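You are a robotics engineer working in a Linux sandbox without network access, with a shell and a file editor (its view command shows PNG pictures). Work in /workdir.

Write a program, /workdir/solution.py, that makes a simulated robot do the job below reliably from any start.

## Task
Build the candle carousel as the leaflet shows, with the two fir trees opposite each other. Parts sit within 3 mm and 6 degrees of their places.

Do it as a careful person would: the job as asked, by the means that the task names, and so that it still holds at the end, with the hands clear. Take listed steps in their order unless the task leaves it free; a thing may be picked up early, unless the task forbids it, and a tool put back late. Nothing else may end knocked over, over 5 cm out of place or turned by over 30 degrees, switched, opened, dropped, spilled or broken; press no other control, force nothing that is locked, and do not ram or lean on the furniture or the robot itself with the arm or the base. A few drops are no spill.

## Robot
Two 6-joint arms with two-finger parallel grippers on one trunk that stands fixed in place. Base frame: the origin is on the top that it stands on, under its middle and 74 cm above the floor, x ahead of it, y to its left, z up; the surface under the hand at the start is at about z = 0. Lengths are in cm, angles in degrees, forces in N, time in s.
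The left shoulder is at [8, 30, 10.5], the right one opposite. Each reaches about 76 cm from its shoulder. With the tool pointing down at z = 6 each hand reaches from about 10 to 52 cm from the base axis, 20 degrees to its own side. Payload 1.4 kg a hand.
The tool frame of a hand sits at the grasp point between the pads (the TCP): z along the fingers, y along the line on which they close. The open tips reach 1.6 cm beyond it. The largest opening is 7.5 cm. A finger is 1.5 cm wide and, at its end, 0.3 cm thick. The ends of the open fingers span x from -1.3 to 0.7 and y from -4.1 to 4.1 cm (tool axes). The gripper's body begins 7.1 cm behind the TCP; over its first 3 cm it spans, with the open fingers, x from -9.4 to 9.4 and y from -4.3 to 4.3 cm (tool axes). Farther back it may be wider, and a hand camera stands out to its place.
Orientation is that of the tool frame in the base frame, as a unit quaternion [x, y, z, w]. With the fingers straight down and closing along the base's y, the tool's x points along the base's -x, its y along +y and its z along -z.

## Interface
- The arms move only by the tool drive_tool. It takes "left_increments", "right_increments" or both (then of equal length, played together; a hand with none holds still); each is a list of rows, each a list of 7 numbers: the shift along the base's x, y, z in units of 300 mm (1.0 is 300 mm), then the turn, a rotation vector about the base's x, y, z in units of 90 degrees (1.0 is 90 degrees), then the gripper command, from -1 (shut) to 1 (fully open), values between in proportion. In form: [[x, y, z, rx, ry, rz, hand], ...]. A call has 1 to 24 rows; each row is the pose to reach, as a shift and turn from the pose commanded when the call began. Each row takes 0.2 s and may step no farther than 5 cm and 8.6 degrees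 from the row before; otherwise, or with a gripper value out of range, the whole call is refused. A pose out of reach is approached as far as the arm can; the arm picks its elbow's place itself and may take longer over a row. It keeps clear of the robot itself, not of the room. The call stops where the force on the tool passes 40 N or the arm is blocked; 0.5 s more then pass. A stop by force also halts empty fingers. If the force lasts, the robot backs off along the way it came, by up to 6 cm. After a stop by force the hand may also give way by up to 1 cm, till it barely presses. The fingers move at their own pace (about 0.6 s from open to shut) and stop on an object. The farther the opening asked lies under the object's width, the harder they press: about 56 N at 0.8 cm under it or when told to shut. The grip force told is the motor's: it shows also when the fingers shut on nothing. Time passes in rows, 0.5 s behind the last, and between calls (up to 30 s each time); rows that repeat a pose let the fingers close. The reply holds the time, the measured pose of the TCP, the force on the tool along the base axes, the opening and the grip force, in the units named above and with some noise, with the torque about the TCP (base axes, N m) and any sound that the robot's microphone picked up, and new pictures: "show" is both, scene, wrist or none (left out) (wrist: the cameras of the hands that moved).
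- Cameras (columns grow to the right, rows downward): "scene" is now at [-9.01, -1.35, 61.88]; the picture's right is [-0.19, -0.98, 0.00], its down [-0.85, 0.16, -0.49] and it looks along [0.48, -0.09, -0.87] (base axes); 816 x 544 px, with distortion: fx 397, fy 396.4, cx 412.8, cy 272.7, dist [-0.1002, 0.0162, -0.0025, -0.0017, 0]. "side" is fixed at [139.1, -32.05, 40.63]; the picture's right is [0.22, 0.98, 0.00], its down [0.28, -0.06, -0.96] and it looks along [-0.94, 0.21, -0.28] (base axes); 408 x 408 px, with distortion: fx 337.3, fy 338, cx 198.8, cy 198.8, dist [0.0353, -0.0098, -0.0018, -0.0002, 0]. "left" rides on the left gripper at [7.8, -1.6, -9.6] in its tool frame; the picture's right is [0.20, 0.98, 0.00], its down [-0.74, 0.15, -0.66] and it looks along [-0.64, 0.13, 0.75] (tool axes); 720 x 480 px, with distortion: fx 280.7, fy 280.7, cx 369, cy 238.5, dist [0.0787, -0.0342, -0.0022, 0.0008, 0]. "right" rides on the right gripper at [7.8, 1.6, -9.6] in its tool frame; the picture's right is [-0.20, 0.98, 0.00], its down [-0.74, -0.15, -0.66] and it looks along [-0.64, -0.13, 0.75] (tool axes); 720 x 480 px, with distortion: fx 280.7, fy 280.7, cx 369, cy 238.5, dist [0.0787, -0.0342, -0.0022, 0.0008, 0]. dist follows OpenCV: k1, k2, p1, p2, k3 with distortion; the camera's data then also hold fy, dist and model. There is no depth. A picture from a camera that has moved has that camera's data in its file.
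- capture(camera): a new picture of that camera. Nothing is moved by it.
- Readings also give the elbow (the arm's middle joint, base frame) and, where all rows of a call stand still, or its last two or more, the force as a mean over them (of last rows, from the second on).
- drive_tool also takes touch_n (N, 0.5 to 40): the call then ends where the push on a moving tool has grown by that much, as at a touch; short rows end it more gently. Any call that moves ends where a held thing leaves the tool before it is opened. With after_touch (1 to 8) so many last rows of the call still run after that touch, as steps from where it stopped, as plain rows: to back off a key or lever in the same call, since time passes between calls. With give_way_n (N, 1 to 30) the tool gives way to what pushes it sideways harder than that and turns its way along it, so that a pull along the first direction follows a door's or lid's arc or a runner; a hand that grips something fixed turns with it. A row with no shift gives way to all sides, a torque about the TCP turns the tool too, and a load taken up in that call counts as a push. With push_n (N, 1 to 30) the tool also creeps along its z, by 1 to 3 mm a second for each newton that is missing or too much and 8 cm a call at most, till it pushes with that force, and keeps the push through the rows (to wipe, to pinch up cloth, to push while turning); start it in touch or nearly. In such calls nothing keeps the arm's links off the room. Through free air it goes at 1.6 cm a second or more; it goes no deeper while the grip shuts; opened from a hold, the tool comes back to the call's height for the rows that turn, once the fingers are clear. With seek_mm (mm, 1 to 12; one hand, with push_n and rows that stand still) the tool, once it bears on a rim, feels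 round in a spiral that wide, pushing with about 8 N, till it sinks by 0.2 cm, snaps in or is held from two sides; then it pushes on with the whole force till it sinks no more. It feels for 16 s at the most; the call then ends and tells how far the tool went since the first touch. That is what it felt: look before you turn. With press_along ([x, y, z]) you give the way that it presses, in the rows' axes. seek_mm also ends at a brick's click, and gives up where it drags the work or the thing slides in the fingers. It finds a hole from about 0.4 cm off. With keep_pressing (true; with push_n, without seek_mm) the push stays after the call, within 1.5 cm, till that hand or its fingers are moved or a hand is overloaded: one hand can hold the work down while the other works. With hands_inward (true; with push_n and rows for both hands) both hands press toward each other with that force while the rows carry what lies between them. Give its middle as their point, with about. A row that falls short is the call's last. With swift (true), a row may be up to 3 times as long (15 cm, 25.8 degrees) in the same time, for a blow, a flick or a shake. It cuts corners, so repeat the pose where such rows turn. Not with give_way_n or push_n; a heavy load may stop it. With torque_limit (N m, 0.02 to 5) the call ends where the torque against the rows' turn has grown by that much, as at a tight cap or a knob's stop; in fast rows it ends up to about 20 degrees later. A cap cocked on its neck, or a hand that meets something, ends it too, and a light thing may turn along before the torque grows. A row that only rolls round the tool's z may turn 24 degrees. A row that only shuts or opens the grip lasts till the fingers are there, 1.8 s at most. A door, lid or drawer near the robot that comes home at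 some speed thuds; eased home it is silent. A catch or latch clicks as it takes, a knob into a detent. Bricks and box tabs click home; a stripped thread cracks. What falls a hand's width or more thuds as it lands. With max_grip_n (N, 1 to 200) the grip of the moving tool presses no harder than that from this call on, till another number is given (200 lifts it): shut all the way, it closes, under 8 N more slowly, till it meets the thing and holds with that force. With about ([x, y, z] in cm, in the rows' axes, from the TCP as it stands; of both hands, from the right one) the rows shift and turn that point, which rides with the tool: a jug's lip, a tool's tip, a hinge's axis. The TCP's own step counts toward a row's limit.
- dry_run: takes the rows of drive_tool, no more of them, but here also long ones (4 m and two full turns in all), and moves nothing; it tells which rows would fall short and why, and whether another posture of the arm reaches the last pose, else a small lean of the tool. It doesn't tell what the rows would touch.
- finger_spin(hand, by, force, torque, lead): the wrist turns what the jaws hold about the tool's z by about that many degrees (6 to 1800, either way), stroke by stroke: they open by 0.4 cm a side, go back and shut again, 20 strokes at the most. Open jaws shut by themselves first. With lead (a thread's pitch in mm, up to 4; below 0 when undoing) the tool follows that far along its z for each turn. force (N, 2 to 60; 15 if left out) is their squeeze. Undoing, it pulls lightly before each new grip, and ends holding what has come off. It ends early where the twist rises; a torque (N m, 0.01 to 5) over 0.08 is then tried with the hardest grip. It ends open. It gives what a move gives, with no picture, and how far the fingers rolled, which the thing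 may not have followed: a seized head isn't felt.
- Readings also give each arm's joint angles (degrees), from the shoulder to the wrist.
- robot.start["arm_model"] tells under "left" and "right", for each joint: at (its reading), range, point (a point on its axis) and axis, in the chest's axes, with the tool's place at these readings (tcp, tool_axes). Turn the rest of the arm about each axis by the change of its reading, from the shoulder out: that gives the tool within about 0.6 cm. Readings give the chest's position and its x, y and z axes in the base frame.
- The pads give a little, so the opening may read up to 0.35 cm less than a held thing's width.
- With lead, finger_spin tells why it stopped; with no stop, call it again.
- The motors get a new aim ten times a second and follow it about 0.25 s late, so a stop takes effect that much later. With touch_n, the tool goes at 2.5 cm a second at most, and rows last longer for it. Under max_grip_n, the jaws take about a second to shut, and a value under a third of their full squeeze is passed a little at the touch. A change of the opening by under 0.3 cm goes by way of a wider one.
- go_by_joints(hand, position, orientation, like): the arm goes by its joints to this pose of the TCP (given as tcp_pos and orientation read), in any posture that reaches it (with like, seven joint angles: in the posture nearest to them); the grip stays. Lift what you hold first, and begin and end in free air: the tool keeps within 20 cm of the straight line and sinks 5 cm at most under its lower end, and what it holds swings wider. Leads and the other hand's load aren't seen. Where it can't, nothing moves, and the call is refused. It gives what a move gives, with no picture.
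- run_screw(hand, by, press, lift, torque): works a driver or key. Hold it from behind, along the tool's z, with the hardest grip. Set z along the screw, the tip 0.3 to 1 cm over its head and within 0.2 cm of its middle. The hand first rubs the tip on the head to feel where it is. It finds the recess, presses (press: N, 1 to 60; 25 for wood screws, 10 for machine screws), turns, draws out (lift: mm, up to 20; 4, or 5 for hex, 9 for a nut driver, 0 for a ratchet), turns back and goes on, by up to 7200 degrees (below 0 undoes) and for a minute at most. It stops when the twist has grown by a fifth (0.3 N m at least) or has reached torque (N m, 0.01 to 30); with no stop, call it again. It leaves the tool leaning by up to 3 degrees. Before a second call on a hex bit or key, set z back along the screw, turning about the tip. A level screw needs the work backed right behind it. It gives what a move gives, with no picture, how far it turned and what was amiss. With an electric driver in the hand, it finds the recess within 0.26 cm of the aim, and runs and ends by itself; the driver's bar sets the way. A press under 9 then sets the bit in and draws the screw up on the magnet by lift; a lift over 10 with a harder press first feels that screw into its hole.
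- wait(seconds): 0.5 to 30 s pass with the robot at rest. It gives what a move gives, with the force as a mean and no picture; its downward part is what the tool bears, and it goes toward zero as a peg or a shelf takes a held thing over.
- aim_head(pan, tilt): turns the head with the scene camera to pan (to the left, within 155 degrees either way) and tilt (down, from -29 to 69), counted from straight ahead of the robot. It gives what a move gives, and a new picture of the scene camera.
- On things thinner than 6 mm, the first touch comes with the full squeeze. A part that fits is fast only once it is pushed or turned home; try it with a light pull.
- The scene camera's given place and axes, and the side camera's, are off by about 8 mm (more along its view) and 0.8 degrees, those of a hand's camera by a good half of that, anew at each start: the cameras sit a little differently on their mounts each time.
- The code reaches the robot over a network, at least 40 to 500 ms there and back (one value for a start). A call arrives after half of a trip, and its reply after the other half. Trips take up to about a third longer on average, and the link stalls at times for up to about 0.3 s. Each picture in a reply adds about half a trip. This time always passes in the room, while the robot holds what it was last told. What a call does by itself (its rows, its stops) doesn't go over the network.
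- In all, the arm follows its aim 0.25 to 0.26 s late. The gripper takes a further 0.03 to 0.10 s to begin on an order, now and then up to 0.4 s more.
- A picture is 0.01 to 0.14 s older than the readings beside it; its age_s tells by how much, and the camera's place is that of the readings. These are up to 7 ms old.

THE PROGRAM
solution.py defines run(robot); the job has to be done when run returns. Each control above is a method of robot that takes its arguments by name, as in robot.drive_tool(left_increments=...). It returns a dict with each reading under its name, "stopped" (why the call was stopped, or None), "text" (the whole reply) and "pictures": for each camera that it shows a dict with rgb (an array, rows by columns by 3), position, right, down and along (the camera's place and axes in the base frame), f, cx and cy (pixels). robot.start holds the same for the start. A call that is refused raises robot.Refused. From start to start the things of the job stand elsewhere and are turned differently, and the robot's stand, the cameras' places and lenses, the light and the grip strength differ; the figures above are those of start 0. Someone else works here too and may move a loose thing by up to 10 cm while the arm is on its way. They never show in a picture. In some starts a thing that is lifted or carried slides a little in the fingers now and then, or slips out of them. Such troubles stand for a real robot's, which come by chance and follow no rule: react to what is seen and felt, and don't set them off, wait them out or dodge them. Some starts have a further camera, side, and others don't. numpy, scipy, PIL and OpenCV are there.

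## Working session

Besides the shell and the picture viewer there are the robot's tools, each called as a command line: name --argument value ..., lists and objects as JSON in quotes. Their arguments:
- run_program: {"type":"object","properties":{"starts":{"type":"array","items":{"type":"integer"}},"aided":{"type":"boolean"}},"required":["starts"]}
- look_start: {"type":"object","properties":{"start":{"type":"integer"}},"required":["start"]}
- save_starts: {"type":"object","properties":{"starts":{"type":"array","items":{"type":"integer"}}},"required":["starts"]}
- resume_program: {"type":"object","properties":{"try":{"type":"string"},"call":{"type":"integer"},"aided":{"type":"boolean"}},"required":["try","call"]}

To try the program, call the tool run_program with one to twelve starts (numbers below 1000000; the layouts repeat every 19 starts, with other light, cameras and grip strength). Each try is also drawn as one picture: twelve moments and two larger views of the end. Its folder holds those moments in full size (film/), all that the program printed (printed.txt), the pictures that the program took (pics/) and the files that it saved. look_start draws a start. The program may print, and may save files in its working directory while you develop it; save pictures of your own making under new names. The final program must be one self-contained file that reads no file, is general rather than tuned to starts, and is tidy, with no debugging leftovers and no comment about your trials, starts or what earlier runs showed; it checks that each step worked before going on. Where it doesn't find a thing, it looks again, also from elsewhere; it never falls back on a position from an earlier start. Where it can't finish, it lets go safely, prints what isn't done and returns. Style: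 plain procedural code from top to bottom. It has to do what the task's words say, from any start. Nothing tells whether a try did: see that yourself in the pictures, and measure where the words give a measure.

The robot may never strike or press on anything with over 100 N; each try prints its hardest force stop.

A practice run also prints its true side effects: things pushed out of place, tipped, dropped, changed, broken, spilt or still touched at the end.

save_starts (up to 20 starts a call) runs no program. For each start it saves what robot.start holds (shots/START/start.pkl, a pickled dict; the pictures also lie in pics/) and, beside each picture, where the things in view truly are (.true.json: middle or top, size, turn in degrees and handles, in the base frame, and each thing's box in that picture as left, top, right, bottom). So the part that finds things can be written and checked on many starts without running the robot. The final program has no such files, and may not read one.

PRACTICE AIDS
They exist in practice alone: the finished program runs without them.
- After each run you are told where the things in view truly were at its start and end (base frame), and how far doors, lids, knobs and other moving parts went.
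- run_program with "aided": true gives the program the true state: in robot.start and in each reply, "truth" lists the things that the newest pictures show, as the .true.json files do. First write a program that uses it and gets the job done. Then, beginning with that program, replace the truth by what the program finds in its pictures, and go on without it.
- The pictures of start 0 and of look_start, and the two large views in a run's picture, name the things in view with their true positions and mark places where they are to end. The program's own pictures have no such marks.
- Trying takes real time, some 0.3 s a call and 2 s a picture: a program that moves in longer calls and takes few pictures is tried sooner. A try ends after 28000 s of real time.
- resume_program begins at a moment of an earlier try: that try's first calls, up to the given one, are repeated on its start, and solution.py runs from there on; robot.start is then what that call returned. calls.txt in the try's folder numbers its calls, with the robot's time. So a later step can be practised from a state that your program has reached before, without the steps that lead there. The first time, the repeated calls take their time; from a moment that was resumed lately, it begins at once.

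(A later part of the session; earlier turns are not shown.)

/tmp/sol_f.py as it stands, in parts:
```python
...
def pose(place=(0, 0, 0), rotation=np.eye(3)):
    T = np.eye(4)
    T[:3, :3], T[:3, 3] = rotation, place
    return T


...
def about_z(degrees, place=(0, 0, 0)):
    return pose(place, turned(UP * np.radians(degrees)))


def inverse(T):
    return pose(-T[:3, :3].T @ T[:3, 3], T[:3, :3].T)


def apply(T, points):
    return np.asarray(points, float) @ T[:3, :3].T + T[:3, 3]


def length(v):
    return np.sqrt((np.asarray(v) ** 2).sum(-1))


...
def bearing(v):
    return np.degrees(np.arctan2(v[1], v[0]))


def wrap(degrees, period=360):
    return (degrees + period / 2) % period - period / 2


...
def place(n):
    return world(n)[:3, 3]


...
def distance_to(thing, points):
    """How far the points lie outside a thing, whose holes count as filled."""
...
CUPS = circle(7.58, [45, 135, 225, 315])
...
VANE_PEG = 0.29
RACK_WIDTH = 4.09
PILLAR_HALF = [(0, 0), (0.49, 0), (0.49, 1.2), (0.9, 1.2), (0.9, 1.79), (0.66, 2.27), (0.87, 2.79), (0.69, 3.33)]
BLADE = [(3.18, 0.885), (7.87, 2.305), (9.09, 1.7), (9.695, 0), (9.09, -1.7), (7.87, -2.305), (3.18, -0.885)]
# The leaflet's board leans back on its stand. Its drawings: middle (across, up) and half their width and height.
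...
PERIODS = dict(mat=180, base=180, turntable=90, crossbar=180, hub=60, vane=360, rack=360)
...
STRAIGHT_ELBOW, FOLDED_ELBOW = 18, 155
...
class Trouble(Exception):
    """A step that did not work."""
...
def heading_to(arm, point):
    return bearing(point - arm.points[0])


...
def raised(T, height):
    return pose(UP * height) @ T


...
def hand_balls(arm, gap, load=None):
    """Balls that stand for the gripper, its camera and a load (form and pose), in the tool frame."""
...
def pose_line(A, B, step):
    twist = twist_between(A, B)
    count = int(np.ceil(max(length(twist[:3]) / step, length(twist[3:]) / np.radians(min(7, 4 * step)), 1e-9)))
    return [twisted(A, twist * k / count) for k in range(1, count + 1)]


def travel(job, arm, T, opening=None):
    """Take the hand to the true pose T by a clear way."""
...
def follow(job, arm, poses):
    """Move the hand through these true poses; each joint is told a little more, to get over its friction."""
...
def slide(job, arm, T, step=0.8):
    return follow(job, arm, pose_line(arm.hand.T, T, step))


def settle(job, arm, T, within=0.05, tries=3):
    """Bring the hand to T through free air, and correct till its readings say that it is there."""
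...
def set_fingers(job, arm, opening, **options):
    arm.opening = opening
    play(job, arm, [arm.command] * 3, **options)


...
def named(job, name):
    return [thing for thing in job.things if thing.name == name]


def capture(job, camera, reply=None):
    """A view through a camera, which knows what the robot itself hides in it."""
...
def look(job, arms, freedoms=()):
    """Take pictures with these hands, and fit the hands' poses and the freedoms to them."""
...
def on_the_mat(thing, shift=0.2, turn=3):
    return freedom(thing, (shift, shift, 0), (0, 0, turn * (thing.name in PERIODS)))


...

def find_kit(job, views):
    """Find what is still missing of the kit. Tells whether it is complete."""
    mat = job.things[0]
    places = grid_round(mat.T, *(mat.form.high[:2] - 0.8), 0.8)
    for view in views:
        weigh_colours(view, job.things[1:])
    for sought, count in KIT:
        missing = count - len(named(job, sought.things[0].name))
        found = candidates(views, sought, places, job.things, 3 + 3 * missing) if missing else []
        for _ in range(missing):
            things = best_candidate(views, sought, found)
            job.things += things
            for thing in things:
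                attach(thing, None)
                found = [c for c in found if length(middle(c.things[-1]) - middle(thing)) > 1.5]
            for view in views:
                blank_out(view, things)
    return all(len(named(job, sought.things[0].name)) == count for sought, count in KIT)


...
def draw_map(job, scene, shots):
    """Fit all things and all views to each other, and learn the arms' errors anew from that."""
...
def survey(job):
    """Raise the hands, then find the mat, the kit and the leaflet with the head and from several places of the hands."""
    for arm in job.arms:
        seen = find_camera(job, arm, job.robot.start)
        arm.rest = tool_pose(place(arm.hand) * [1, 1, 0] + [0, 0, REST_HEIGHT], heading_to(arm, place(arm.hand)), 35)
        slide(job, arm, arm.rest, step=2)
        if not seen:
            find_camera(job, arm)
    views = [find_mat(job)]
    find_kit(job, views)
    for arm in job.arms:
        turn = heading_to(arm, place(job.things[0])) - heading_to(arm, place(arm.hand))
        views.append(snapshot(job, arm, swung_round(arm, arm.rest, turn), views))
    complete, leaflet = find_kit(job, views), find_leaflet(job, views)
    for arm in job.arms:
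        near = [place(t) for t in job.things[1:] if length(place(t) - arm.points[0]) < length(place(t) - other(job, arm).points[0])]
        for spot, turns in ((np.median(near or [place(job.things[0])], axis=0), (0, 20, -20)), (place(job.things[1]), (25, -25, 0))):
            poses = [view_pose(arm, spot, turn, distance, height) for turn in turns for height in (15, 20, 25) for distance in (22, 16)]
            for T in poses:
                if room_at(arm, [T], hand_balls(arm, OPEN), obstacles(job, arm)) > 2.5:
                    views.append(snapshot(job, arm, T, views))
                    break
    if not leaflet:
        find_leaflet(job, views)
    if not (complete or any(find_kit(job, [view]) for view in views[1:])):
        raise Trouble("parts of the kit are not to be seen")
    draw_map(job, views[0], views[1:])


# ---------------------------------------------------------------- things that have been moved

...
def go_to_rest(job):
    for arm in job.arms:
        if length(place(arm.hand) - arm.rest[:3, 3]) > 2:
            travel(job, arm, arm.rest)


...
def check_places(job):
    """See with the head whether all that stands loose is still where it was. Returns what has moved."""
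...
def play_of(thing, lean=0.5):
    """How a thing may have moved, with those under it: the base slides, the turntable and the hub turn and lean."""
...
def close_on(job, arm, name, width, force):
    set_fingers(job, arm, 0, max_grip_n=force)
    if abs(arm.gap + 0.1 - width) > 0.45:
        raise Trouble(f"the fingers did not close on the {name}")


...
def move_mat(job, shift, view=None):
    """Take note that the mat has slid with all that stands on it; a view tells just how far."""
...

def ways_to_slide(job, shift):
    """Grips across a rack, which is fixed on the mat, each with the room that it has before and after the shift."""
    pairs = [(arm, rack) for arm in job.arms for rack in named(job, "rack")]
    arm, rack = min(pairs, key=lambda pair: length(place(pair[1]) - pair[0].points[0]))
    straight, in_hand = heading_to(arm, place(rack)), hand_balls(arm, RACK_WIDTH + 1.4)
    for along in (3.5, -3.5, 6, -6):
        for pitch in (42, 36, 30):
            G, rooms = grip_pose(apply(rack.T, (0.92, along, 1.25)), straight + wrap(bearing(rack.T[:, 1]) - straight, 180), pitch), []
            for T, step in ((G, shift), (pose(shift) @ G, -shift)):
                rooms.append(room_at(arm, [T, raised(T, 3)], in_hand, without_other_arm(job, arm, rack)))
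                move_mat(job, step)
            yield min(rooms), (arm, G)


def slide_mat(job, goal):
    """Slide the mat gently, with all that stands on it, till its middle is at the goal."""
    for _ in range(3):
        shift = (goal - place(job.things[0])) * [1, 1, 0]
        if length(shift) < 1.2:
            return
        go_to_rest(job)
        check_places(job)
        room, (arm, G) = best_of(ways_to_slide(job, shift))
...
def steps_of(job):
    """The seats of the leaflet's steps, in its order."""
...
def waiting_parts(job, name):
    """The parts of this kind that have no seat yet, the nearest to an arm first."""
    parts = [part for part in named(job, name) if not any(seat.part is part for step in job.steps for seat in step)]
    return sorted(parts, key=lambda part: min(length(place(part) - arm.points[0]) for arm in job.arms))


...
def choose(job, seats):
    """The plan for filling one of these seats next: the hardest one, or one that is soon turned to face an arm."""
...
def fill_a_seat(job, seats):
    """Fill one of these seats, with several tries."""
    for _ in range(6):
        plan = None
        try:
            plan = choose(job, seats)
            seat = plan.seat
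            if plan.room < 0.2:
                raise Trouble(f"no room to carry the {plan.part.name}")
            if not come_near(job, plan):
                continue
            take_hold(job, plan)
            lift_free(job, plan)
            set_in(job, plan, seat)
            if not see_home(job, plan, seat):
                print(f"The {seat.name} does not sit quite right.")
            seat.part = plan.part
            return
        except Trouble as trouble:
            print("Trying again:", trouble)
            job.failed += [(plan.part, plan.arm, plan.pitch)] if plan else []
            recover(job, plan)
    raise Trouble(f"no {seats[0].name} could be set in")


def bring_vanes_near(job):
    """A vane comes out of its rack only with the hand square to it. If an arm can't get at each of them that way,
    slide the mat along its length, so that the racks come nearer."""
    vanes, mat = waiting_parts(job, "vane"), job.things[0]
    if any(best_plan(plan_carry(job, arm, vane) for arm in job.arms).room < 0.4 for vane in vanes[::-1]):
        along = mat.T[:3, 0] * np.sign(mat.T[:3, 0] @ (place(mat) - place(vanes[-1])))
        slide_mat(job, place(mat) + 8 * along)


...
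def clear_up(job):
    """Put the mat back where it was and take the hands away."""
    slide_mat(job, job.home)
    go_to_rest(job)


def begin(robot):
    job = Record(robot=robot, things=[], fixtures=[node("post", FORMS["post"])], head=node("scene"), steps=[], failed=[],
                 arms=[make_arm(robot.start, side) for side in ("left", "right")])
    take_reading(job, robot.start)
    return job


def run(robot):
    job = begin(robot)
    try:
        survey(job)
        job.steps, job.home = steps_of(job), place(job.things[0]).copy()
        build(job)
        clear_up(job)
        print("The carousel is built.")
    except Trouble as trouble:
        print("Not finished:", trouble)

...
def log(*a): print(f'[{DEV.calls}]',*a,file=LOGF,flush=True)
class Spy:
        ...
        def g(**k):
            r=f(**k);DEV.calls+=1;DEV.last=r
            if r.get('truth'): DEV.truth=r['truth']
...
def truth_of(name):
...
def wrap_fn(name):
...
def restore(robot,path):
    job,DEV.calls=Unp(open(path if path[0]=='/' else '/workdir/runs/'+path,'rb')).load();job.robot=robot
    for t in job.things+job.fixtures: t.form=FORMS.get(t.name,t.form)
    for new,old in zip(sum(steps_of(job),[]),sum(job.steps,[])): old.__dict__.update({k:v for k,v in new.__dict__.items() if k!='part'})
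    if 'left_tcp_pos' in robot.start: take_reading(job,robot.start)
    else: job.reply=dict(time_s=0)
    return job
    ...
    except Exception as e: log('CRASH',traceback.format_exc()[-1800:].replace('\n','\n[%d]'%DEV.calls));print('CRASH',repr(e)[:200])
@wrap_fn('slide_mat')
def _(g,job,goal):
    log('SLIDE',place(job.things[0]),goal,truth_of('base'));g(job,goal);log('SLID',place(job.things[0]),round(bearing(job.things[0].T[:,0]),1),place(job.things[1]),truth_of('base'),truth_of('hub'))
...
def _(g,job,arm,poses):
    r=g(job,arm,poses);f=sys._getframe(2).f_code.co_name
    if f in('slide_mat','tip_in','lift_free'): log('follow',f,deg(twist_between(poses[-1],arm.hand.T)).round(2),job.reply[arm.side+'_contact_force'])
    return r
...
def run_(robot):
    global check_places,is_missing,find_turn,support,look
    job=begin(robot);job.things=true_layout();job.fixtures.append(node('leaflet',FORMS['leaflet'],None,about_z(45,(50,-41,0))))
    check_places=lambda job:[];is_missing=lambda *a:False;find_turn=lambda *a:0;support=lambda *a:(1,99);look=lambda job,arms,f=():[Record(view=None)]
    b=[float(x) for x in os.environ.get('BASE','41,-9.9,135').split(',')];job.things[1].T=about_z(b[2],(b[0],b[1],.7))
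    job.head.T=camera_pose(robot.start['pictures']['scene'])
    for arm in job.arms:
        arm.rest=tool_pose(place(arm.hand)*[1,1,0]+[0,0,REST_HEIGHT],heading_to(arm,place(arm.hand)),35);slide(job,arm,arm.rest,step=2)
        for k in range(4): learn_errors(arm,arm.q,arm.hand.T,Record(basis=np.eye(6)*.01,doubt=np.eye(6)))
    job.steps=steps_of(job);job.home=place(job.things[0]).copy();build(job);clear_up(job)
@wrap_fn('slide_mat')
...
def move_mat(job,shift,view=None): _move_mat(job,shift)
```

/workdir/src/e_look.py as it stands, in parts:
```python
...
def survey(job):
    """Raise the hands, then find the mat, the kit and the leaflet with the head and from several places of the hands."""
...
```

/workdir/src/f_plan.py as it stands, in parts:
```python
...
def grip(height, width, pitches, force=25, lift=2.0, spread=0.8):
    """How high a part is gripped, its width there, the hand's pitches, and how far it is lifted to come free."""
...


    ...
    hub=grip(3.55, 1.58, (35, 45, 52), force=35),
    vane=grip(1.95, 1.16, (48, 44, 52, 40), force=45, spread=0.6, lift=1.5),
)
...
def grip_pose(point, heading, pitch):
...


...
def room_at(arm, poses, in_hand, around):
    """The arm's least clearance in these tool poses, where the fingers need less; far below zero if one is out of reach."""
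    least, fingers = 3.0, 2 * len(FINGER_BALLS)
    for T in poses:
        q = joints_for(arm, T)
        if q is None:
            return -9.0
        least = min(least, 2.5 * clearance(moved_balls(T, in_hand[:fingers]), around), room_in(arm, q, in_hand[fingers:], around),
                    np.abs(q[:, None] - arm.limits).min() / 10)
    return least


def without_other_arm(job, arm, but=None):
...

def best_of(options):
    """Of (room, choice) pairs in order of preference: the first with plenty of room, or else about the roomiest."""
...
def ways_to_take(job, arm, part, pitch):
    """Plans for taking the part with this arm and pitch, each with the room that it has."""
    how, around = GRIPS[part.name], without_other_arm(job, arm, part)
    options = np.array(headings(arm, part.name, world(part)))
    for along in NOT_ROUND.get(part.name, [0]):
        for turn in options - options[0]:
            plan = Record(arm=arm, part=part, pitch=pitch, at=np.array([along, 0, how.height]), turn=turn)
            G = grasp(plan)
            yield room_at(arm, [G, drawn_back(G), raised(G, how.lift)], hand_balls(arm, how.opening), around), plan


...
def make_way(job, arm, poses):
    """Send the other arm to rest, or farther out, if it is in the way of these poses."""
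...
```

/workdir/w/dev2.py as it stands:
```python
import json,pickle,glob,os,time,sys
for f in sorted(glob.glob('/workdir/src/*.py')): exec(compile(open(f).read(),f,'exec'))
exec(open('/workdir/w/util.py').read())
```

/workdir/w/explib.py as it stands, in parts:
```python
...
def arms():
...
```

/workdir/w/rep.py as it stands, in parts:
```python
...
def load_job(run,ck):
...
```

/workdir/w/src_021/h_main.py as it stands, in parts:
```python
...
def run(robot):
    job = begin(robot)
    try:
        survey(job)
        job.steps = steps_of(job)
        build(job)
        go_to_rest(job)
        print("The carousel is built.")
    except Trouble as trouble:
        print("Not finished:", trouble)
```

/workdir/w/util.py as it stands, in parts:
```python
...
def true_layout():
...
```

```bash
cd /workdir; find runs -name "*.true.json" | wc -l; for d in runs/020* runs/019*; do echo $d $(grep -o "MAP .*" $d/log.txt | tr ' ' '\n' | awk '/^[0-9]\.[0-9][0-9]$/ && $1>0.3' | tr '\n' ' '); done; grep -h "FIND AGAIN" runs/*/log.txt | cut -c1-200 | head -20; python3 w/mont.py w/a.png 4 0.55 $(for d in runs/020* ; do ls $d/film/* | tail -1; done) ; ls runs/020_start6/film
```

```text
0
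runs/020_start0
runs/020_start12
runs/020_start14
runs/020_start17
runs/020_start18
runs/020_start3
runs/020_start6
runs/020_start9
runs/019_start15
runs/019_start2
[698] FIND AGAIN vane ['right'] False [39.7 -8.5 19.8] [39.7 -8.5 19.8] 
[700] FIND AGAIN vane ['scene'] True [39.7 -8.5 19.8] [ 26.8 -17.1   0.7] 
[805] FIND AGAIN base ['scene'] True [ 40.9 -11.    0.7] [34.6 -0.6  0.7] <[34.7, 0.5, 2.8] 134 t0 [0.7, 4.8]>
[805] FIND AGAIN vane ['scene'] True [ 70.6 -19.    1.1] [63.9 -8.4  0.7] 
[805] FIND AGAIN vane ['scene'] True [ 75.4 -24.    1.1] [ 70.6 -15.2   0.7] 
[807] FIND AGAIN vane ['scene'] True [ 65.7 -14.    1.1] [ 54.5 -19.2   0.7] 
00_0s.png
01_6s.png
02_6s.png
03_7s.png
04_20s.png
05_20s.png
06_33s.png
07_33s.png
08_38s.png
09_45s.png
10_45s.png
11_45s.png
```

View /workdir/w/a.png

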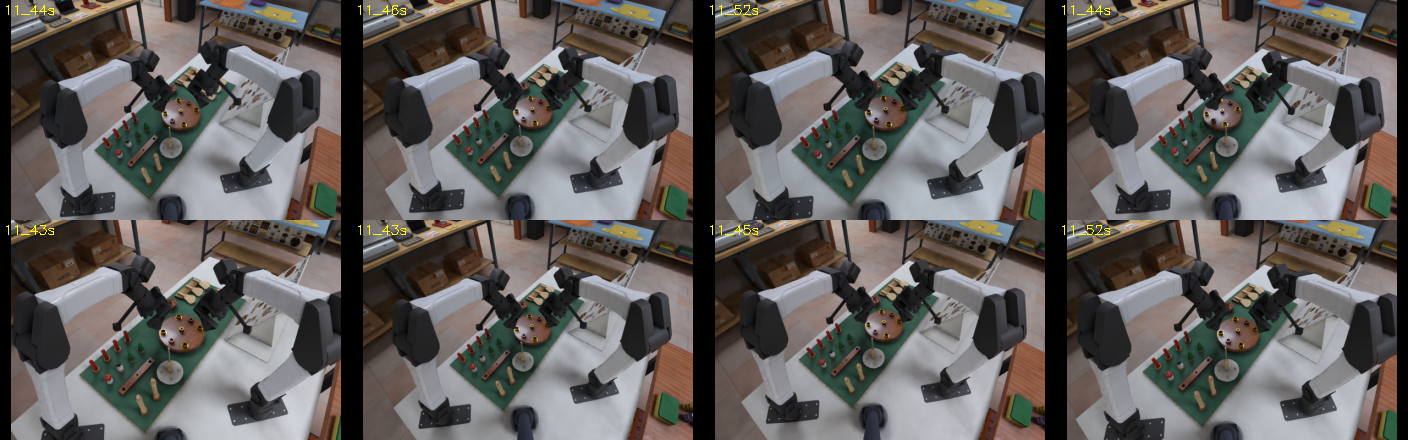

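```bash
cd /workdir; export OMP_NUM_THREADS=1
cat > w/sub.py <<'E'
def sub(path,a,b):
    path='/workdir/'+path;s=open(path).read(); assert s.count(a)==1,(path,a,s.count(a)); open(path,'w').write(s.replace(a,b))
def cut(path,a,b,new):
    path='/workdir/'+path;s=open(path).read(); assert s.count(a)==1,(path,a,s.count(a)); i=s.index(a); j=s.index(b,i) if b else len(s); open(path,'w').write(s[:i]+new+s[j:])
E
python3 - <<'E'
exec(open('/workdir/w/sub.py').read())
sub('src/f_plan.py','''                    np.abs(q[:, None] - arm.limits).min() / 10)''','''                    np.abs(q[:, None] - arm.limits).min() / 10, (q[2] - STRAIGHT_ELBOW) / 8)''')
sub('src/f_plan.py','raised(G, how.lift)]','raised(G, how.lift + 0.4)]')
E
cat > /tmp/t1.py <<'E'
exec(open('/workdir/w/rep.py').read())
for run,ck in(('021_start3',522),('021_start17',510)):
  for shift in ((8,0),(9.5,0),(9,1.5),(9.5,2)):
    job=load_job(run,ck);mat=job.things[0];vanes=waiting_parts(job,'vane')
    along = mat.T[:3, 0] * np.sign(mat.T[:3, 0] @ (place(mat) - place(vanes[-1])));side=mat.T[:3,1]*-np.sign(mat.T[:3,1]@place(mat))
    move_mat(job,along*shift[0]+side*shift[1]);arm=job.arms[1]
    print(run,shift,place(mat),'post',distance_to(mat,np.array([[0,0,.3]])),'left',distance_to(mat,np.array([[6,30,.3]])))
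    for v in vanes[2::3]+vanes[4:5]:
        print('  ',place(v).round(1),[(p,[float(round(r,2)) for r,_ in ways_to_take(job,arm,v,p)]) for p in (44,48,52,54)])
  job=load_job(run,int(sorted(int(f[2:-4]) for f in os.listdir('/workdir/runs/'+run) if f.endswith('pkl'))[11]))
  p=choose(job,job.steps[4]);print(p.part.name,p.pitch,p.at,p.room)
E
python3 /tmp/t1.py
```

```text
021_start3 (8, 0) [37.43 -3.09  0.7 ] post [8.28] left [7.89]
   [ 59.5 -28.3   1.1] [(44, [0.67, 0.67]), (48, [0.71, 0.71]), (52, [0.76, 0.4]), (54, [0.76, 0.07])]
   [ 69.8 -18.2   1.1] [(44, [-9.0, -9.0]), (48, [-9.0, 0.03]), (52, [-0.3, -0.3]), (54, [-0.35, -0.35])]
   [ 64.9 -13.2   1.1] [(44, [0.67, 0.67]), (48, [0.03, 0.03]), (52, [-0.34, -0.33]), (54, [-0.35, -0.36])]
021_start3 (9.5, 0) [36.38 -2.02  0.7 ] post [8.28] left [6.39]
   [ 58.4 -27.3   1.1] [(44, [0.67, 0.67]), (48, [0.71, 0.71]), (52, [0.76, 0.38]), (54, [0.74, 0.05])]
   [ 68.8 -17.2   1.1] [(44, [-9.0, -9.0]), (48, [0.03, 0.03]), (52, [-0.3, -0.3]), (54, [-0.35, -0.35])]
   [ 63.9 -12.2   1.1] [(44, [0.67, 0.67]), (48, [0.03, 0.03]), (52, [-0.34, -0.34]), (54, [-0.36, -0.36])]
021_start3 (9, 1.5) [35.66 -3.42  0.7 ] post [6.78] left [6.89]
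   [ 57.7 -28.7   1.1] [(44, [0.67, 0.42]), (48, [0.49, -0.2]), (52, [-0.22, -0.91]), (54, [-0.55, -1.25])]
   [ 68.  -18.6   1.1] [(44, [0.22, 0.67]), (48, [0.03, 0.03]), (52, [-0.3, -0.3]), (54, [-0.35, -0.35])]
   [ 63.2 -13.6   1.1] [(44, [0.67, 0.67]), (48, [0.03, 0.03]), (52, [-0.34, -0.34]), (54, [-0.36, -0.36])]
021_start3 (9.5, 2) [34.95 -3.42  0.7 ] post [6.28] left [6.39]
   [ 57.  -28.7   1.1] [(44, [0.67, -0.02]), (48, [0.05, -0.62]), (52, [-0.66, -1.3]), (54, [-0.99, -1.47])]
   [ 67.3 -18.6   1.1] [(44, [0.67, 0.67]), (48, [0.03, 0.02]), (52, [-0.3, -0.3]), (54, [-0.35, -0.36])]
   [ 62.5 -13.6   1.1] [(44, [0.67, 0.67]), (48, [0.03, 0.03]), (52, [-0.34, -0.34]), (54, [-0.36, -0.35])]
crossbar 45 [-2.  0.  1.] 0.6625757595082499
021_start17 (8, 0) [37.69 -1.54  0.7 ] post [9.08] left [6.97]
   [ 60.2 -26.4   1.1] [(44, [0.67, 0.67]), (48, [0.71, 0.71]), (52, [0.76, 0.76]), (54, [0.78, 0.78])]
   [ 70.4 -16.1   1.1] [(44, [-9.0, -9.0]), (48, [-9.0, -9.0]), (52, [-0.21, -0.21]), (54, [-0.35, -0.35])]
   [ 65.4 -11.2   1.1] [(44, [0.67, 0.67]), (48, [0.02, 0.02]), (52, [-0.25, -0.25]), (54, [-0.35, -0.35])]
021_start17 (9.5, 0) [36.62 -0.49  0.7 ] post [9.08] left [5.47]
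   [ 59.2 -25.4   1.1] [(44, [0.67, 0.67]), (48, [0.71, 0.71]), (52, [0.76, 0.76]), (54, [0.78, 0.78])]
   [ 69.3 -15.1   1.1] [(44, [-9.0, -9.0]), (48, [0.02, 0.03]), (52, [-0.21, -0.21]), (54, [-0.35, -0.35])]
   [ 64.3 -10.2   1.1] [(44, [0.67, 0.67]), (48, [0.02, 0.02]), (52, [-0.25, -0.25]), (54, [-0.35, -0.35])]
021_start17 (9, 1.5) [35.93 -1.91  0.7 ] post [7.58] left [5.97]
   [ 58.5 -26.8   1.1] [(44, [0.67, 0.67]), (48, [0.71, 0.71]), (52, [0.76, 0.76]), (54, [0.78, 0.78])]
   [ 68.6 -16.5   1.1] [(44, [-9.0, 0.4]), (48, [0.03, 0.03]), (52, [-0.21, -0.21]), (54, [-0.35, -0.35])]
   [ 63.6 -11.6   1.1] [(44, [0.67, 0.67]), (48, [0.02, 0.02]), (52, [-0.25, -0.25]), (54, [-0.35, -0.35])]
021_start17 (9.5, 2) [35.22 -1.91  0.7 ] post [7.08] left [5.47]
   [ 57.8 -26.8   1.1] [(44, [0.67, 0.67]), (48, [0.71, 0.71]), (52, [0.76, 0.76]), (54, [0.78, 0.78])]
   [ 67.9 -16.5   1.1] [(44, [0.67, 0.67]), (48, [0.03, 0.03]), (52, [-0.21, -0.21]), (54, [-0.35, -0.35])]
   [ 62.9 -11.6   1.1] [(44, [0.67, 0.67]), (48, [0.03, 0.03]), (52, [-0.25, -0.25]), (54, [-0.35, -0.35])]
crossbar 45 [-2.  0.  1.] 0.6625757595082488
```

View /workdir/runs/021_start3/film/11_1126s.png

```text
The path /workdir/runs/021_start3/film/11_1126s.png does not exist. Please provide a valid path.
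```

```bash
cd /workdir; export OMP_NUM_THREADS=1
cat > /tmp/t1.py <<'E'
exec(open('/workdir/w/rep.py').read())
for run,ck in(('021_start3',522),('021_start17',510)):
  for shift in ((8,0),(9,0),(10,0),(9,1)):
    job=load_job(run,ck);mat=job.things[0];vanes=waiting_parts(job,'vane')
    along = mat.T[:3, 0] * np.sign(mat.T[:3, 0] @ (place(mat) - place(vanes[-1])));side=mat.T[:3,1]*-np.sign(mat.T[:3,1]@place(mat))
    move_mat(job,along*shift[0]+side*shift[1]);arm=job.arms[1]
    print(run,shift,place(mat),'post',distance_to(mat,np.array([[0,0,.3]])),'left',distance_to(mat,np.array([[6,30,.3]])))
    for k,v in enumerate(vanes):
        if k in(2,5): print('  ',place(v).round(1),[(p,[float(round(r,2)) for r,_ in ways_to_take(job,arm,v,p)]) for p in (44,48,52,54)])
        job.things.remove(v)
E
python3 /tmp/t1.py; ls runs/021_start3/film; python3 w/mont.py w/a.png 2 1 runs/021_start3/film/11_*.png runs/021_start3/film/00_*.png
```

```text
021_start3 (8, 0) [37.43 -3.09  0.7 ] post [8.28] left [7.89]
   [ 59.5 -28.3   1.1] [(44, [0.67, 0.67]), (48, [0.71, 0.71]), (52, [0.76, 0.4]), (54, [0.76, 0.07])]
   [ 69.8 -18.2   1.1] [(44, [-9.0, -9.0]), (48, [-9.0, 0.71]), (52, [0.14, 0.14]), (54, [-0.35, -0.35])]
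021_start3 (9, 0) [36.73 -2.37  0.7 ] post [8.28] left [6.89]
   [ 58.8 -27.6   1.1] [(44, [0.67, 0.67]), (48, [0.71, 0.71]), (52, [0.76, 0.38]), (54, [0.75, 0.05])]
   [ 69.1 -17.5   1.1] [(44, [-9.0, -9.0]), (48, [0.71, 0.71]), (52, [0.14, 0.14]), (54, [-0.35, -0.35])]
021_start3 (10, 0) [36.03 -1.66  0.7 ] post [8.28] left [5.89]
   [ 58.1 -26.9   1.1] [(44, [0.67, 0.67]), (48, [0.71, 0.71]), (52, [0.76, 0.37]), (54, [0.73, 0.04])]
   [ 68.4 -16.8   1.1] [(44, [-9.0, 0.67]), (48, [0.71, 0.71]), (52, [0.14, 0.14]), (54, [-0.35, -0.35])]
021_start3 (9, 1) [36.01 -3.07  0.7 ] post [7.28] left [6.89]
   [ 58.1 -28.3   1.1] [(44, [0.67, 0.67]), (48, [0.71, 0.23]), (52, [0.21, -0.48]), (54, [-0.12, -0.81])]
   [ 68.4 -18.2   1.1] [(44, [-9.0, 0.67]), (48, [0.71, 0.71]), (52, [0.14, 0.14]), (54, [-0.35, -0.35])]
021_start17 (8, 0) [37.69 -1.54  0.7 ] post [9.08] left [6.97]
   [ 60.2 -26.4   1.1] [(44, [0.67, 0.67]), (48, [0.71, 0.71]), (52, [0.76, 0.76]), (54, [0.78, 0.78])]
   [ 70.4 -16.1   1.1] [(44, [-9.0, -9.0]), (48, [-9.0, -9.0]), (52, [0.14, 0.14]), (54, [-0.35, -0.35])]
021_start17 (9, 0) [36.98 -0.84  0.7 ] post [9.08] left [5.97]
   [ 59.5 -25.7   1.1] [(44, [0.67, 0.67]), (48, [0.71, 0.71]), (52, [0.76, 0.76]), (54, [0.78, 0.78])]
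   [ 69.7 -15.4   1.1] [(44, [-9.0, -9.0]), (48, [-9.0, 0.71]), (52, [0.14, 0.14]), (54, [-0.35, -0.35])]
021_start17 (10, 0) [36.27 -0.14  0.7 ] post [9.08] left [4.97]
   [ 58.8 -25.    1.1] [(44, [0.67, 0.67]), (48, [0.71, 0.71]), (52, [0.76, 0.76]), (54, [0.78, 0.78])]
   [ 68.9 -14.7   1.1] [(44, [-9.0, -9.0]), (48, [0.71, 0.71]), (52, [0.14, 0.14]), (54, [-0.35, -0.35])]
021_start17 (9, 1) [36.28 -1.55  0.7 ] post [8.08] left [5.97]
   [ 58.8 -26.4   1.1] [(44, [0.67, 0.67]), (48, [0.71, 0.71]), (52, [0.76, 0.76]), (54, [0.78, 0.78])]
   [ 69.  -16.1   1.1] [(44, [-9.0, -9.0]), (48, [0.71, 0.71]), (52, [0.14, 0.14]), (54, [-0.35, -0.35])]
00_0s.png
01_60s.png
02_139s.png
03_249s.png
04_429s.png
05_547s.png
06_723s.png
07_858s.png
08_1061s.png
09_1151s.png
10_1230s.png
11_1409s.png
```

View /workdir/w/a.png

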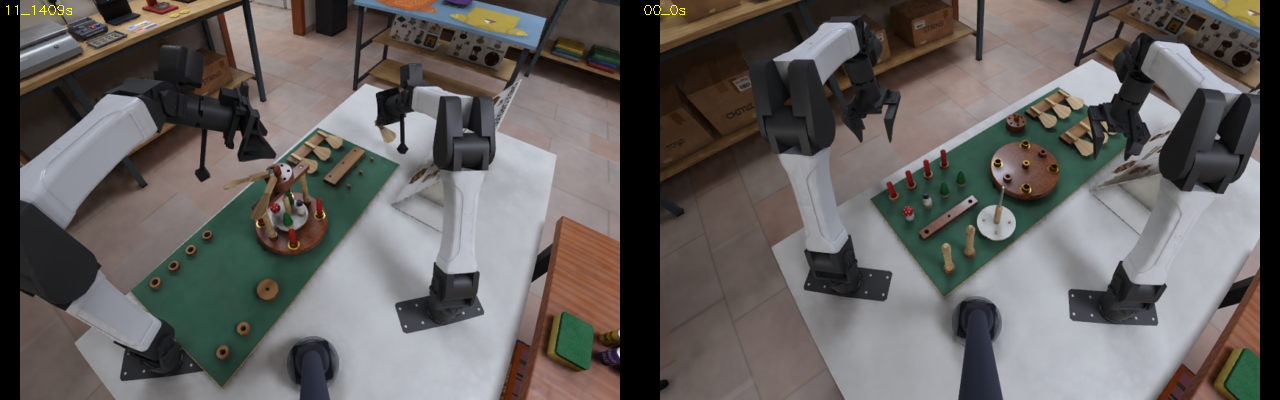

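```bash
cd /workdir; export OMP_NUM_THREADS=1
python3 - <<'E'
exec(open('/workdir/w/sub.py').read())
sub('src/f_plan.py','vane=grip(1.95, 1.16, (48, 44, 52, 40)','vane=grip(1.95, 1.16, (48, 44, 50)')
sub('src/h_main.py','place(mat) + 8 * along','place(mat) + 10 * along')
cut('src/g_work.py','def slide_mat(job, goal):',None,'''def drag(job, arm, thing, G, width, move):
    """Grip a thing at G and slide it gently by a level move. Tells by how much the hand fell short."""
    hold = inverse(thing.T) @ G
    travel(job, arm, raised(G, 3), width + 1.4)
    look(job, [arm], play_of(thing))
    settle(job, arm, thing.T @ hold, 0.12, tries=2)
    close_on(job, arm, thing.name, width, 40)
    sent = arm.hand.T
    goal = target = move @ sent
    for _ in range(3):
        follow(job, arm, pose_line(sent, target, 0.35))
        short = (goal[:3, 3] - place(arm.hand)) * [1, 1, 0]
        if length(short) < 0.4:
            break
        sent, target = target, pose(short * min(1, 1.5 / length(short))) @ target
    slide(job, arm, arm.hand.T, 0.35)
    short = (goal[:3, 3] - place(arm.hand)) * [1, 1, 0]
    set_fingers(job, arm, width + 1.4)
    slide(job, arm, raised(arm.hand.T, 3))
    return short


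def slide_mat(job, goal):
    """Slide the mat by a rack, with all that stands on it, till its middle is at the goal."""
    for _ in range(3):
        shift = (goal - place(job.things[0])) * [1, 1, 0]
        if length(shift) < 1.2:
            return
        go_to_rest(job)
        check_places(job)
        room, (arm, rack, G) = best_of(ways_to_slide_mat(job, shift))
        if room < 0.2:
            raise Trouble("no room to slide the mat")
        move_mat(job, shift - drag(job, arm, rack, G, RACK_WIDTH, pose(shift)))
        move_mat(job, np.zeros(3), capture(job, job.head))
    if length((goal - place(job.things[0]))[:2]) > 2.5:
        raise Trouble("the mat does not slide")


def ways_to_slide_base(job, base, move):
    """Grips on the cup nearest to an arm, each with the room that it has before and after the move."""
    for arm in sorted(job.arms, key=lambda arm: length(place(base) - arm.points[0])):
        cup = min(apply(base.T, [(*at, 3.5) for at in CUPS]), key=lambda cup: length(cup - arm.points[0]))
        for pitch in (45, 38, 52):
            for turn in (0, 20, -20):
                G = grip_pose(cup, heading_to(arm, cup) + turn, pitch)
                poses = [G, raised(G, 3), move @ G, raised(move @ G, 3)]
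                yield room_at(arm, poses, hand_balls(arm, CUP_WIDTH + 1.4), without_other_arm(job, arm, base)), (arm, poses)


def bring_base_back(job):
    """If someone has pushed the base aside, slide it back to where it stood, in reach of both arms."""
    base, home = named(job, "base")[0], job.things[0].T @ job.base_home
    for _ in range(2):
        turn = wrap(bearing(home[:, 0]) - bearing(base.T[:, 0]), PERIODS["base"])
        move = about_z(np.clip(turn, -40, 40), home[:3, 3]) @ pose(-place(base))
        if length(home[:3, 3] - place(base)) < 2 and abs(turn) < 10:
            return
        room, (arm, poses) = best_of(ways_to_slide_base(job, base, move))
        if room < 0.2:
            return
        make_way(job, arm, poses)
        base.T = pose(-drag(job, arm, base, poses[0], CUP_WIDTH, move)) @ move @ base.T
        look(job, [arm], [on_the_mat(base, 0.6, 4)])
''')
sub('src/g_work.py','def ways_to_slide(job, shift):','def ways_to_slide_mat(job, shift):')
sub('src/g_work.py','yield min(rooms), (arm, G)','yield min(rooms), (arm, rack, G)')
sub('src/b_parts.py','RACK_WIDTH = 4.09\n','RACK_WIDTH = 4.09\nCUP_WIDTH = 2.04\n')
sub('src/h_main.py','''            plan = choose(job, seats)
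''','''            bring_base_back(job)
            plan = choose(job, seats)
''')
sub('src/e_look.py','''    find_kit(job, views)
    for arm in job.arms:
        turn =''','''    find_kit(job, views)
    first_seen = [base.T for base in named(job, "base")]
    for arm in job.arms:
        turn =''')
sub('src/e_look.py','''    draw_map(job, views[0], views[1:])
''','''    draw_map(job, views[0], views[1:])
    job.mat_home = place(job.things[0]).copy()
    job.base_home = inverse(job.things[0].T) @ (first_seen + [named(job, "base")[0].T])[0]
''')
sub('src/h_main.py','job.steps, job.home = steps_of(job), place(job.things[0]).copy()','job.steps = steps_of(job)')
sub('src/h_main.py','job.home','job.mat_home')
sub('w/xf.py',"job.home=place(job.things[0]).copy();","job.mat_home=place(job.things[0]).copy();job.base_home=inverse(job.things[0].T)@true_layout()[1].T;")
sub('w/xf.py',"""@wrap_fn('slide_mat')
def _(g,job,goal): job.robot._r.width=4;g(job,goal)""","""@wrap_fn('drag')
def _(g,job,arm,thing,G,w,move): job.robot._r.width=w-.1;return g(job,arm,thing,G,w,move)""")
sub('w/harness.py',"if f in('slide_mat','tip_in','lift_free')","if f in('drag','tip_in','lift_free')")
sub('w/harness.py',"    if 'left_tcp_pos' in robot.start:","    if not hasattr(job,'mat_home'): job.mat_home=place(job.things[0]).copy();job.base_home=inverse(job.things[0].T)@job.things[1].T\n    if 'left_tcp_pos' in robot.start:")
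open('/workdir/w/harness.py','a').write('''@wrap_fn('drag')
def _(g,job,arm,thing,G,w,move):
    log('DRAG',thing.name,arm.side,place(thing),truth_of('base'));r=g(job,arm,thing,G,w,move);log('DRAGGED short',r,truth_of('base'));return r
''')
E
grep -n "def fit" -A48 src/c_vision.py | grep -n "\.T *=\|\.T\[" ; ./mk w/xf.py; cp solution.py /tmp/sol_f.py; (time SOL=/tmp/sol_f.py python3 w/fake.py 1) 2>&1 | tail -5 & BASE=46,-15,155 SOL=/tmp/sol_f.py python3 w/fake.py 2; wait; for k in 1 2; do grep "PLAN vane\|DRAG\|TROUBLE\|SLID\|NOPATH\|Error\|Trouble" /tmp/fake_start$k/log.txt | tail -24 | cut -c1-170; echo; done
```

```text
calls 398 rows 3157 pics 2 cpu 85
calls 391 rows 3108 pics 2 cpu 85

real	1m25.754s
user	1m25.392s
sys	0m0.067s
[233] SLIDE [43.1  -7.75  0.7 ] [36.03 -0.68  0.7 ] 
[235] DRAG rack right [ 60.52 -27.87   0.7 ] 
[243] DRAGGED short [0. 0. 0.] 
[244] SLID [36.03 -0.68  0.7 ] 135.0 [33.93 -2.83  0.7 ]  
[252] PLAN vane [ 48.5 -15.9] right pitch 48 turn 0 at 1.6 put 44 room 0.66 seat [32.3 -4.4]
[274] PLAN vane [ 53.4 -20.8] right pitch 48 turn 0 at 1.6 put 44 room 0.65 seat [32.3 -4.4]
[296] PLAN vane [ 58.4 -25.8] right pitch 48 turn 0 at 1.6 put 44 room 0.65 seat [32.3 -4.4]
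[319] PLAN vane [58.7 -5.6] right pitch 48 turn 0 at 1.6 put 44 room 0.65 seat [32.3 -4.4]
[342] PLAN vane [ 63.7 -10.5] right pitch 48 turn 0 at 1.6 put 44 room 0.65 seat [32.3 -4.4]
[365] PLAN vane [ 68.6 -15.5] right pitch 44 turn 0 at 2.4 put 44 room 0.6 seat [32.3 -4.4]
[381] SLIDE [36.03 -0.68  0.7 ] [43.1  -7.75  0.7 ] 
[383] DRAG rack right [ 53.45 -20.8    0.7 ] 
[391] DRAGGED short [ 0. -0.  0.] 
[392] SLID [43.1  -7.75  0.7 ] 135.0 [41.  -9.9  0.7]  

[2] DRAG base right [ 46.  -15.    0.7] 
[10] DRAGGED short [-0.  0.  0.] 
[240] SLIDE [43.1  -7.75  0.7 ] [36.03 -0.68  0.7 ] 
[242] DRAG rack right [ 60.52 -27.87   0.7 ] 
[250] DRAGGED short [0. 0. 0.] 
[251] SLID [36.03 -0.68  0.7 ] 135.0 [33.93 -2.83  0.7 ]  
[259] PLAN vane [ 48.5 -15.9] right pitch 48 turn 0 at 1.6 put 44 room 0.66 seat [32.3 -4.4]
[281] PLAN vane [ 53.4 -20.8] right pitch 48 turn 0 at 1.6 put 44 room 0.65 seat [32.3 -4.4]
[303] PLAN vane [ 58.4 -25.8] right pitch 48 turn 0 at 1.6 put 44 room 0.65 seat [32.3 -4.4]
[326] PLAN vane [58.7 -5.6] right pitch 48 turn 0 at 1.6 put 44 room 0.65 seat [32.3 -4.4]
[349] PLAN vane [ 63.7 -10.5] right pitch 48 turn 0 at 1.6 put 44 room 0.65 seat [32.3 -4.4]
[372] PLAN vane [ 68.6 -15.5] right pitch 44 turn 0 at 2.4 put 44 room 0.6 seat [32.3 -4.4]
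[388] SLIDE [36.03 -0.68  0.7 ] [43.1  -7.75  0.7 ] 
[390] DRAG rack right [ 53.45 -20.8    0.7 ] 
[398] DRAGGED short [ 0. -0.  0.] 
[399] SLID [43.1  -7.75  0.7 ] 135.0 [41.  -9.9  0.7]  
```

```bash
cd /workdir; export OMP_NUM_THREADS=1
python3 - <<'E'
exec(open('/workdir/w/sub.py').read())
sub('src/e_look.py','first_seen = [base.T for base','first_seen = [base.T.copy() for base')
E
cat > w/x8.py <<'E'
START=int(os.getcwd().split('start')[-1])
@wrap_fn('recover')
def _(g,job,plan):
    DEV.troubles=getattr(DEV,'troubles',0)+1
    if DEV.troubles>2: log('TROUBLE',sys.exc_info()[1]);raise KeyError('enough')
    g(job,plan)
def run_(robot):
    job=begin(robot);survey(job);job.steps=steps_of(job)
    if START in(5,12):
        keep=job.base_home;job.base_home=inverse(job.things[0].T)@pose((4,-4,0) if START==5 else (-2,-5,0))@job.things[0].T@keep@about_z(20 if START==5 else -15)
        bring_base_back(job);log('BASE',place(job.things[1]),bearing(job.things[1].T[:,0]),truth_of('base'));job.base_home=keep
        go_to_rest(job);bring_base_back(job);log('BASE',place(job.things[1]),bearing(job.things[1].T[:,0]),truth_of('base'))
    job.steps[1:3]=[[],[]]
    for step in job.steps:
        if step and step[0].name=='vane': bring_vanes_near(job)
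        while any(s.part is None for s in step): fill_a_seat(job,[s for s in step if s.part is None])
    clear_up(job);log('DONE',truth_of('hub'),truth_of('vane'))
E
./mk w/x8.py
```

```text
(no output)
```

run_program --starts '[5,12,14,18]' --aided true

```text
start 5: the program ran to its end; ended at 573 s after 373 calls; force stops 1, the hardest at 40 N; side effects: none; picture: runs/022_start5/film.png
truly, at the start (base frame, cm): carousel base middle [41.0, -9.9, 2.8], turned 135.0 degrees; carousel turntable middle [23.3, -2.8, 9.3], turned 135.0 degrees; wooden fir tree middle [35.4, 7.1, 3.5], turned 135.0 degrees; wooden snowman middle [27.6, 14.8, 3.4], turned 135.0 degrees; wooden fir tree middle [31.5, 11.0, 3.5], turned 135.0 degrees; wooden toadstool middle [23.7, 18.7, 2.8], turned 135.0 degrees; red candle middle [40.7, 12.4, 4.2], turned 135.0 degrees; red candle middle [36.8, 16.3, 4.2], turned 135.0 degrees; red candle middle [32.9, 20.2, 4.2], turned 135.0 degrees; red candle middle [29.0, 24.0, 4.2], turned 135.0 degrees; carousel pillar middle [15.6, 2.8, 7.9], turned 135.0 degrees; carousel pillar middle [11.3, 7.1, 7.9], turned 135.0 degrees; carousel crossbar middle [24.4, 8.8, 1.3], turned 135.0 degrees; carousel hub middle [59.0, -7.4, 3.2], turned 135.0 degrees; carousel vane middle [72.5, -25.8, 2.5], turned -135.0 degrees; carousel vane middle [67.5, -20.9, 2.5], turned -135.0 degrees
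truly, at the end (base frame, cm): carousel base middle [41.2, -11.9, 2.8], turned 126.0 degrees; carousel turntable middle [41.2, -11.9, 11.7], turned 106.0 degrees; wooden fir tree middle [35.4, 7.1, 3.5], turned 135.0 degrees; wooden snowman middle [27.6, 14.9, 3.4], turned 135.0 degrees; wooden fir tree middle [31.5, 11.0, 3.5], turned 135.0 degrees; wooden toadstool middle [23.7, 18.7, 2.8], turned 135.0 degrees; red candle middle [40.7, 12.4, 4.2], turned 135.0 degrees; red candle middle [36.8, 16.3, 4.2], turned 135.0 degrees; red candle middle [32.9, 20.2, 4.2], turned 135.0 degrees; red candle middle [29.0, 24.0, 4.2], turned 135.0 degrees; carousel pillar middle [45.2, -17.5, 10.3], turned 93.0 degrees; carousel pillar middle [37.3, -6.4, 10.3], turned 161.0 degrees; carousel crossbar middle [24.7, 8.3, 1.3], turned 135.0 degrees; carousel hub middle [59.1, -7.4, 3.2], turned 135.0 degrees; carousel vane middle [72.5, -25.8, 2.5], turned -136.0 degrees; carousel vane middle [67.5, -20.8, 2.5], turned -136.0 degrees
Trying again: out of the left arm's reach
Trying again: the crossbar does not go in
Trying again: the left arm was stopped: stopped in row 5 (left hand): the force on the tool passed its limit at 40 N (the readings are from after the stop); the commanded pose is now the measured one
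CRASH KeyError('enough')

start 12: the program ran to its end; ended at 98 s after 40 calls; force stops 1, the hardest at 40 N; side effects: carousel base is still touched; picture: runs/022_start12/film.png
truly, at the start (base frame, cm): carousel base middle [41.0, -9.9, 2.8], turned 135.0 degrees; carousel turntable middle [23.3, -2.8, 9.3], turned 135.0 degrees; wooden fir tree middle [35.4, 7.1, 3.5], turned 135.0 degrees; wooden snowman middle [27.6, 14.8, 3.4], turned 135.0 degrees; wooden fir tree middle [31.5, 11.0, 3.5], turned 135.0 degrees; wooden toadstool middle [23.7, 18.7, 2.8], turned 135.0 degrees; red candle middle [40.7, 12.4, 4.2], turned 135.0 degrees; red candle middle [36.8, 16.3, 4.2], turned 135.0 degrees; red candle middle [32.9, 20.2, 4.2], turned 135.0 degrees; red candle middle [29.0, 24.0, 4.2], turned 135.0 degrees; carousel pillar middle [15.6, 2.8, 7.9], turned 135.0 degrees; carousel pillar middle [11.3, 7.1, 7.9], turned 135.0 degrees; carousel crossbar middle [24.4, 8.8, 1.3], turned 135.0 degrees; carousel hub middle [59.0, -7.4, 3.2], turned 135.0 degrees; carousel vane middle [72.5, -25.8, 2.5], turned -135.0 degrees; carousel vane middle [67.5, -20.9, 2.5], turned -135.0 degrees
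truly, at the end (base frame, cm): carousel base middle [40.2, -11.4, 2.8], turned 136.0 degrees; carousel turntable middle [23.3, -2.8, 9.3], turned 135.0 degrees; wooden fir tree middle [35.4, 7.1, 3.5], turned 135.0 degrees; wooden snowman middle [27.6, 14.9, 3.4], turned 135.0 degrees; wooden fir tree middle [31.5, 11.0, 3.5], turned 135.0 degrees; wooden toadstool middle [23.7, 18.7, 2.8], turned 135.0 degrees; red candle middle [40.7, 12.4, 4.2], turned 135.0 degrees; red candle middle [36.8, 16.3, 4.2], turned 135.0 degrees; red candle middle [32.9, 20.2, 4.2], turned 135.0 degrees; red candle middle [29.0, 24.0, 4.2], turned 135.0 degrees; carousel pillar middle [15.6, 2.8, 7.9], turned 135.0 degrees; carousel pillar middle [11.3, 7.1, 7.9], turned 135.0 degrees; carousel crossbar middle [24.4, 8.8, 1.3], turned 135.0 degrees; carousel hub middle [59.1, -7.4, 3.2], turned 135.0 degrees; carousel vane middle [72.5, -25.8, 2.5], turned -135.0 degrees; carousel vane middle [67.5, -20.8, 2.5], turned -135.0 degrees
CRASH Trouble('the right arm was stopped: stopped in row 5 (right hand): the force on the tool passed its limit at 40 N (the readings are from after the stop); the commanded pose is now the measured one')

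start 14: the program ran to its end; ended at 1330 s after 707 calls; force stops 0; side effects: carousel vane5 is still touched; picture: runs/022_start14/film.png
truly, at the start (base frame, cm): carousel base middle [41.0, -9.9, 2.8], turned 135.0 degrees; carousel turntable middle [23.3, -2.8, 9.3], turned 135.0 degrees; wooden fir tree middle [35.4, 7.1, 3.5], turned 135.0 degrees; wooden snowman middle [27.6, 14.8, 3.4], turned 135.0 degrees; wooden fir tree middle [31.5, 11.0, 3.5], turned 135.0 degrees; wooden toadstool middle [23.7, 18.7, 2.8], turned 135.0 degrees; red candle middle [40.7, 12.4, 4.2], turned 135.0 degrees; red candle middle [36.8, 16.3, 4.2], turned 135.0 degrees; red candle middle [32.9, 20.2, 4.2], turned 135.0 degrees; red candle middle [29.0, 24.0, 4.2], turned 135.0 degrees; carousel pillar middle [15.6, 2.8, 7.9], turned 135.0 degrees; carousel pillar middle [11.3, 7.1, 7.9], turned 135.0 degrees; carousel crossbar middle [24.4, 8.8, 1.3], turned 135.0 degrees; carousel hub middle [59.0, -7.4, 3.2], turned 135.0 degrees; carousel vane middle [72.5, -25.8, 2.5], turned -135.0 degrees; carousel vane middle [67.5, -20.9, 2.5], turned -135.0 degrees
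truly, at the end (base frame, cm): carousel base middle [34.6, -3.8, 2.8], turned 131.0 degrees; carousel turntable middle [34.7, -3.9, 11.7], turned 110.0 degrees; wooden fir tree middle [30.1, 13.3, 3.5], turned 131.0 degrees; wooden snowman middle [22.9, 21.5, 3.4], turned 131.0 degrees; wooden fir tree middle [26.5, 17.4, 3.5], turned 131.0 degrees; wooden toadstool middle [19.3, 25.7, 2.8], turned 131.0 degrees; red candle middle [35.8, 18.4, 4.2], turned 131.0 degrees; red candle middle [32.2, 22.6, 4.2], turned 131.0 degrees; red candle middle [28.6, 26.7, 4.2], turned 130.0 degrees; red candle middle [25.0, 30.9, 4.2], turned 129.0 degrees; carousel pillar middle [39.1, -8.9, 10.3], turned 90.0 degrees; carousel pillar middle [30.2, 1.3, 10.3], turned 161.0 degrees; carousel crossbar middle [34.7, -3.8, 16.6], turned 131.0 degrees; carousel hub middle [34.8, -4.0, 21.1], turned -125.0 degrees; carousel vane middle [64.6, -21.7, 2.4], turned -143.0 degrees; carousel vane middle [60.0, -16.4, 2.4], turned -143.0 degrees
Trying again: out of the right arm's reach
Trying again: the vane does not go in
CRASH Trouble('the vane does not go in')

start 18: the program ran to its end; ended at 1364 s after 1227 calls; force stops 0; side effects: none; picture: runs/022_start18/film.png
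truly, at the start (base frame, cm): carousel base middle [41.0, -9.9, 2.8], turned 135.0 degrees; carousel turntable middle [23.3, -2.8, 9.3], turned 135.0 degrees; wooden fir tree middle [35.4, 7.1, 3.5], turned 135.0 degrees; wooden snowman middle [27.6, 14.8, 3.4], turned 135.0 degrees; wooden fir tree middle [31.5, 11.0, 3.5], turned 135.0 degrees; wooden toadstool middle [23.7, 18.7, 2.8], turned 135.0 degrees; red candle middle [40.7, 12.4, 4.2], turned 135.0 degrees; red candle middle [36.8, 16.3, 4.2], turned 135.0 degrees; red candle middle [32.9, 20.2, 4.2], turned 135.0 degrees; red candle middle [29.0, 24.0, 4.2], turned 135.0 degrees; carousel pillar middle [15.6, 2.8, 7.9], turned 135.0 degrees; carousel pillar middle [11.3, 7.1, 7.9], turned 135.0 degrees; carousel crossbar middle [24.4, 8.8, 1.3], turned 135.0 degrees; carousel hub middle [59.0, -7.4, 3.2], turned 135.0 degrees; carousel vane middle [72.5, -25.8, 2.5], turned -135.0 degrees; carousel vane middle [67.5, -20.9, 2.5], turned -135.0 degrees
truly, at the end (base frame, cm): carousel base middle [34.5, -4.2, 2.8], turned 129.0 degrees; carousel turntable middle [34.4, -4.6, 11.6], turned 180.0 degrees; wooden fir tree middle [30.0, 13.4, 3.5], turned 131.0 degrees; wooden snowman middle [22.7, 21.5, 3.4], turned 131.0 degrees; wooden fir tree middle [26.4, 17.4, 3.5], turned 131.0 degrees; wooden toadstool middle [19.1, 25.6, 2.8], turned 131.0 degrees; red candle middle [35.6, 18.5, 4.2], turned 132.0 degrees; red candle middle [31.9, 22.6, 4.2], turned 132.0 degrees; red candle middle [28.3, 26.7, 4.2], turned 132.0 degrees; red candle middle [24.6, 30.8, 4.2], turned 131.0 degrees; carousel pillar middle [38.9, -9.5, 10.3], turned 92.0 degrees; carousel pillar middle [30.4, 1.0, 10.3],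 turned 159.0 degrees; carousel crossbar middle [34.3, -4.8, 17.2], turned 135.0 degrees; carousel hub middle [34.4, -5.1, 21.0], turned -111.0 degrees; carousel vane middle [64.8, -21.3, 2.4], turned -142.0 degrees; carousel vane middle [60.1, -16.1, 2.4], turned -142.0 degrees
The crossbar does not sit quite right.
Trying again: the hub does not go in
Trying again: the hub does not go in
Trying again: the fingers did not close on the hub
CRASH KeyError('enough')
```

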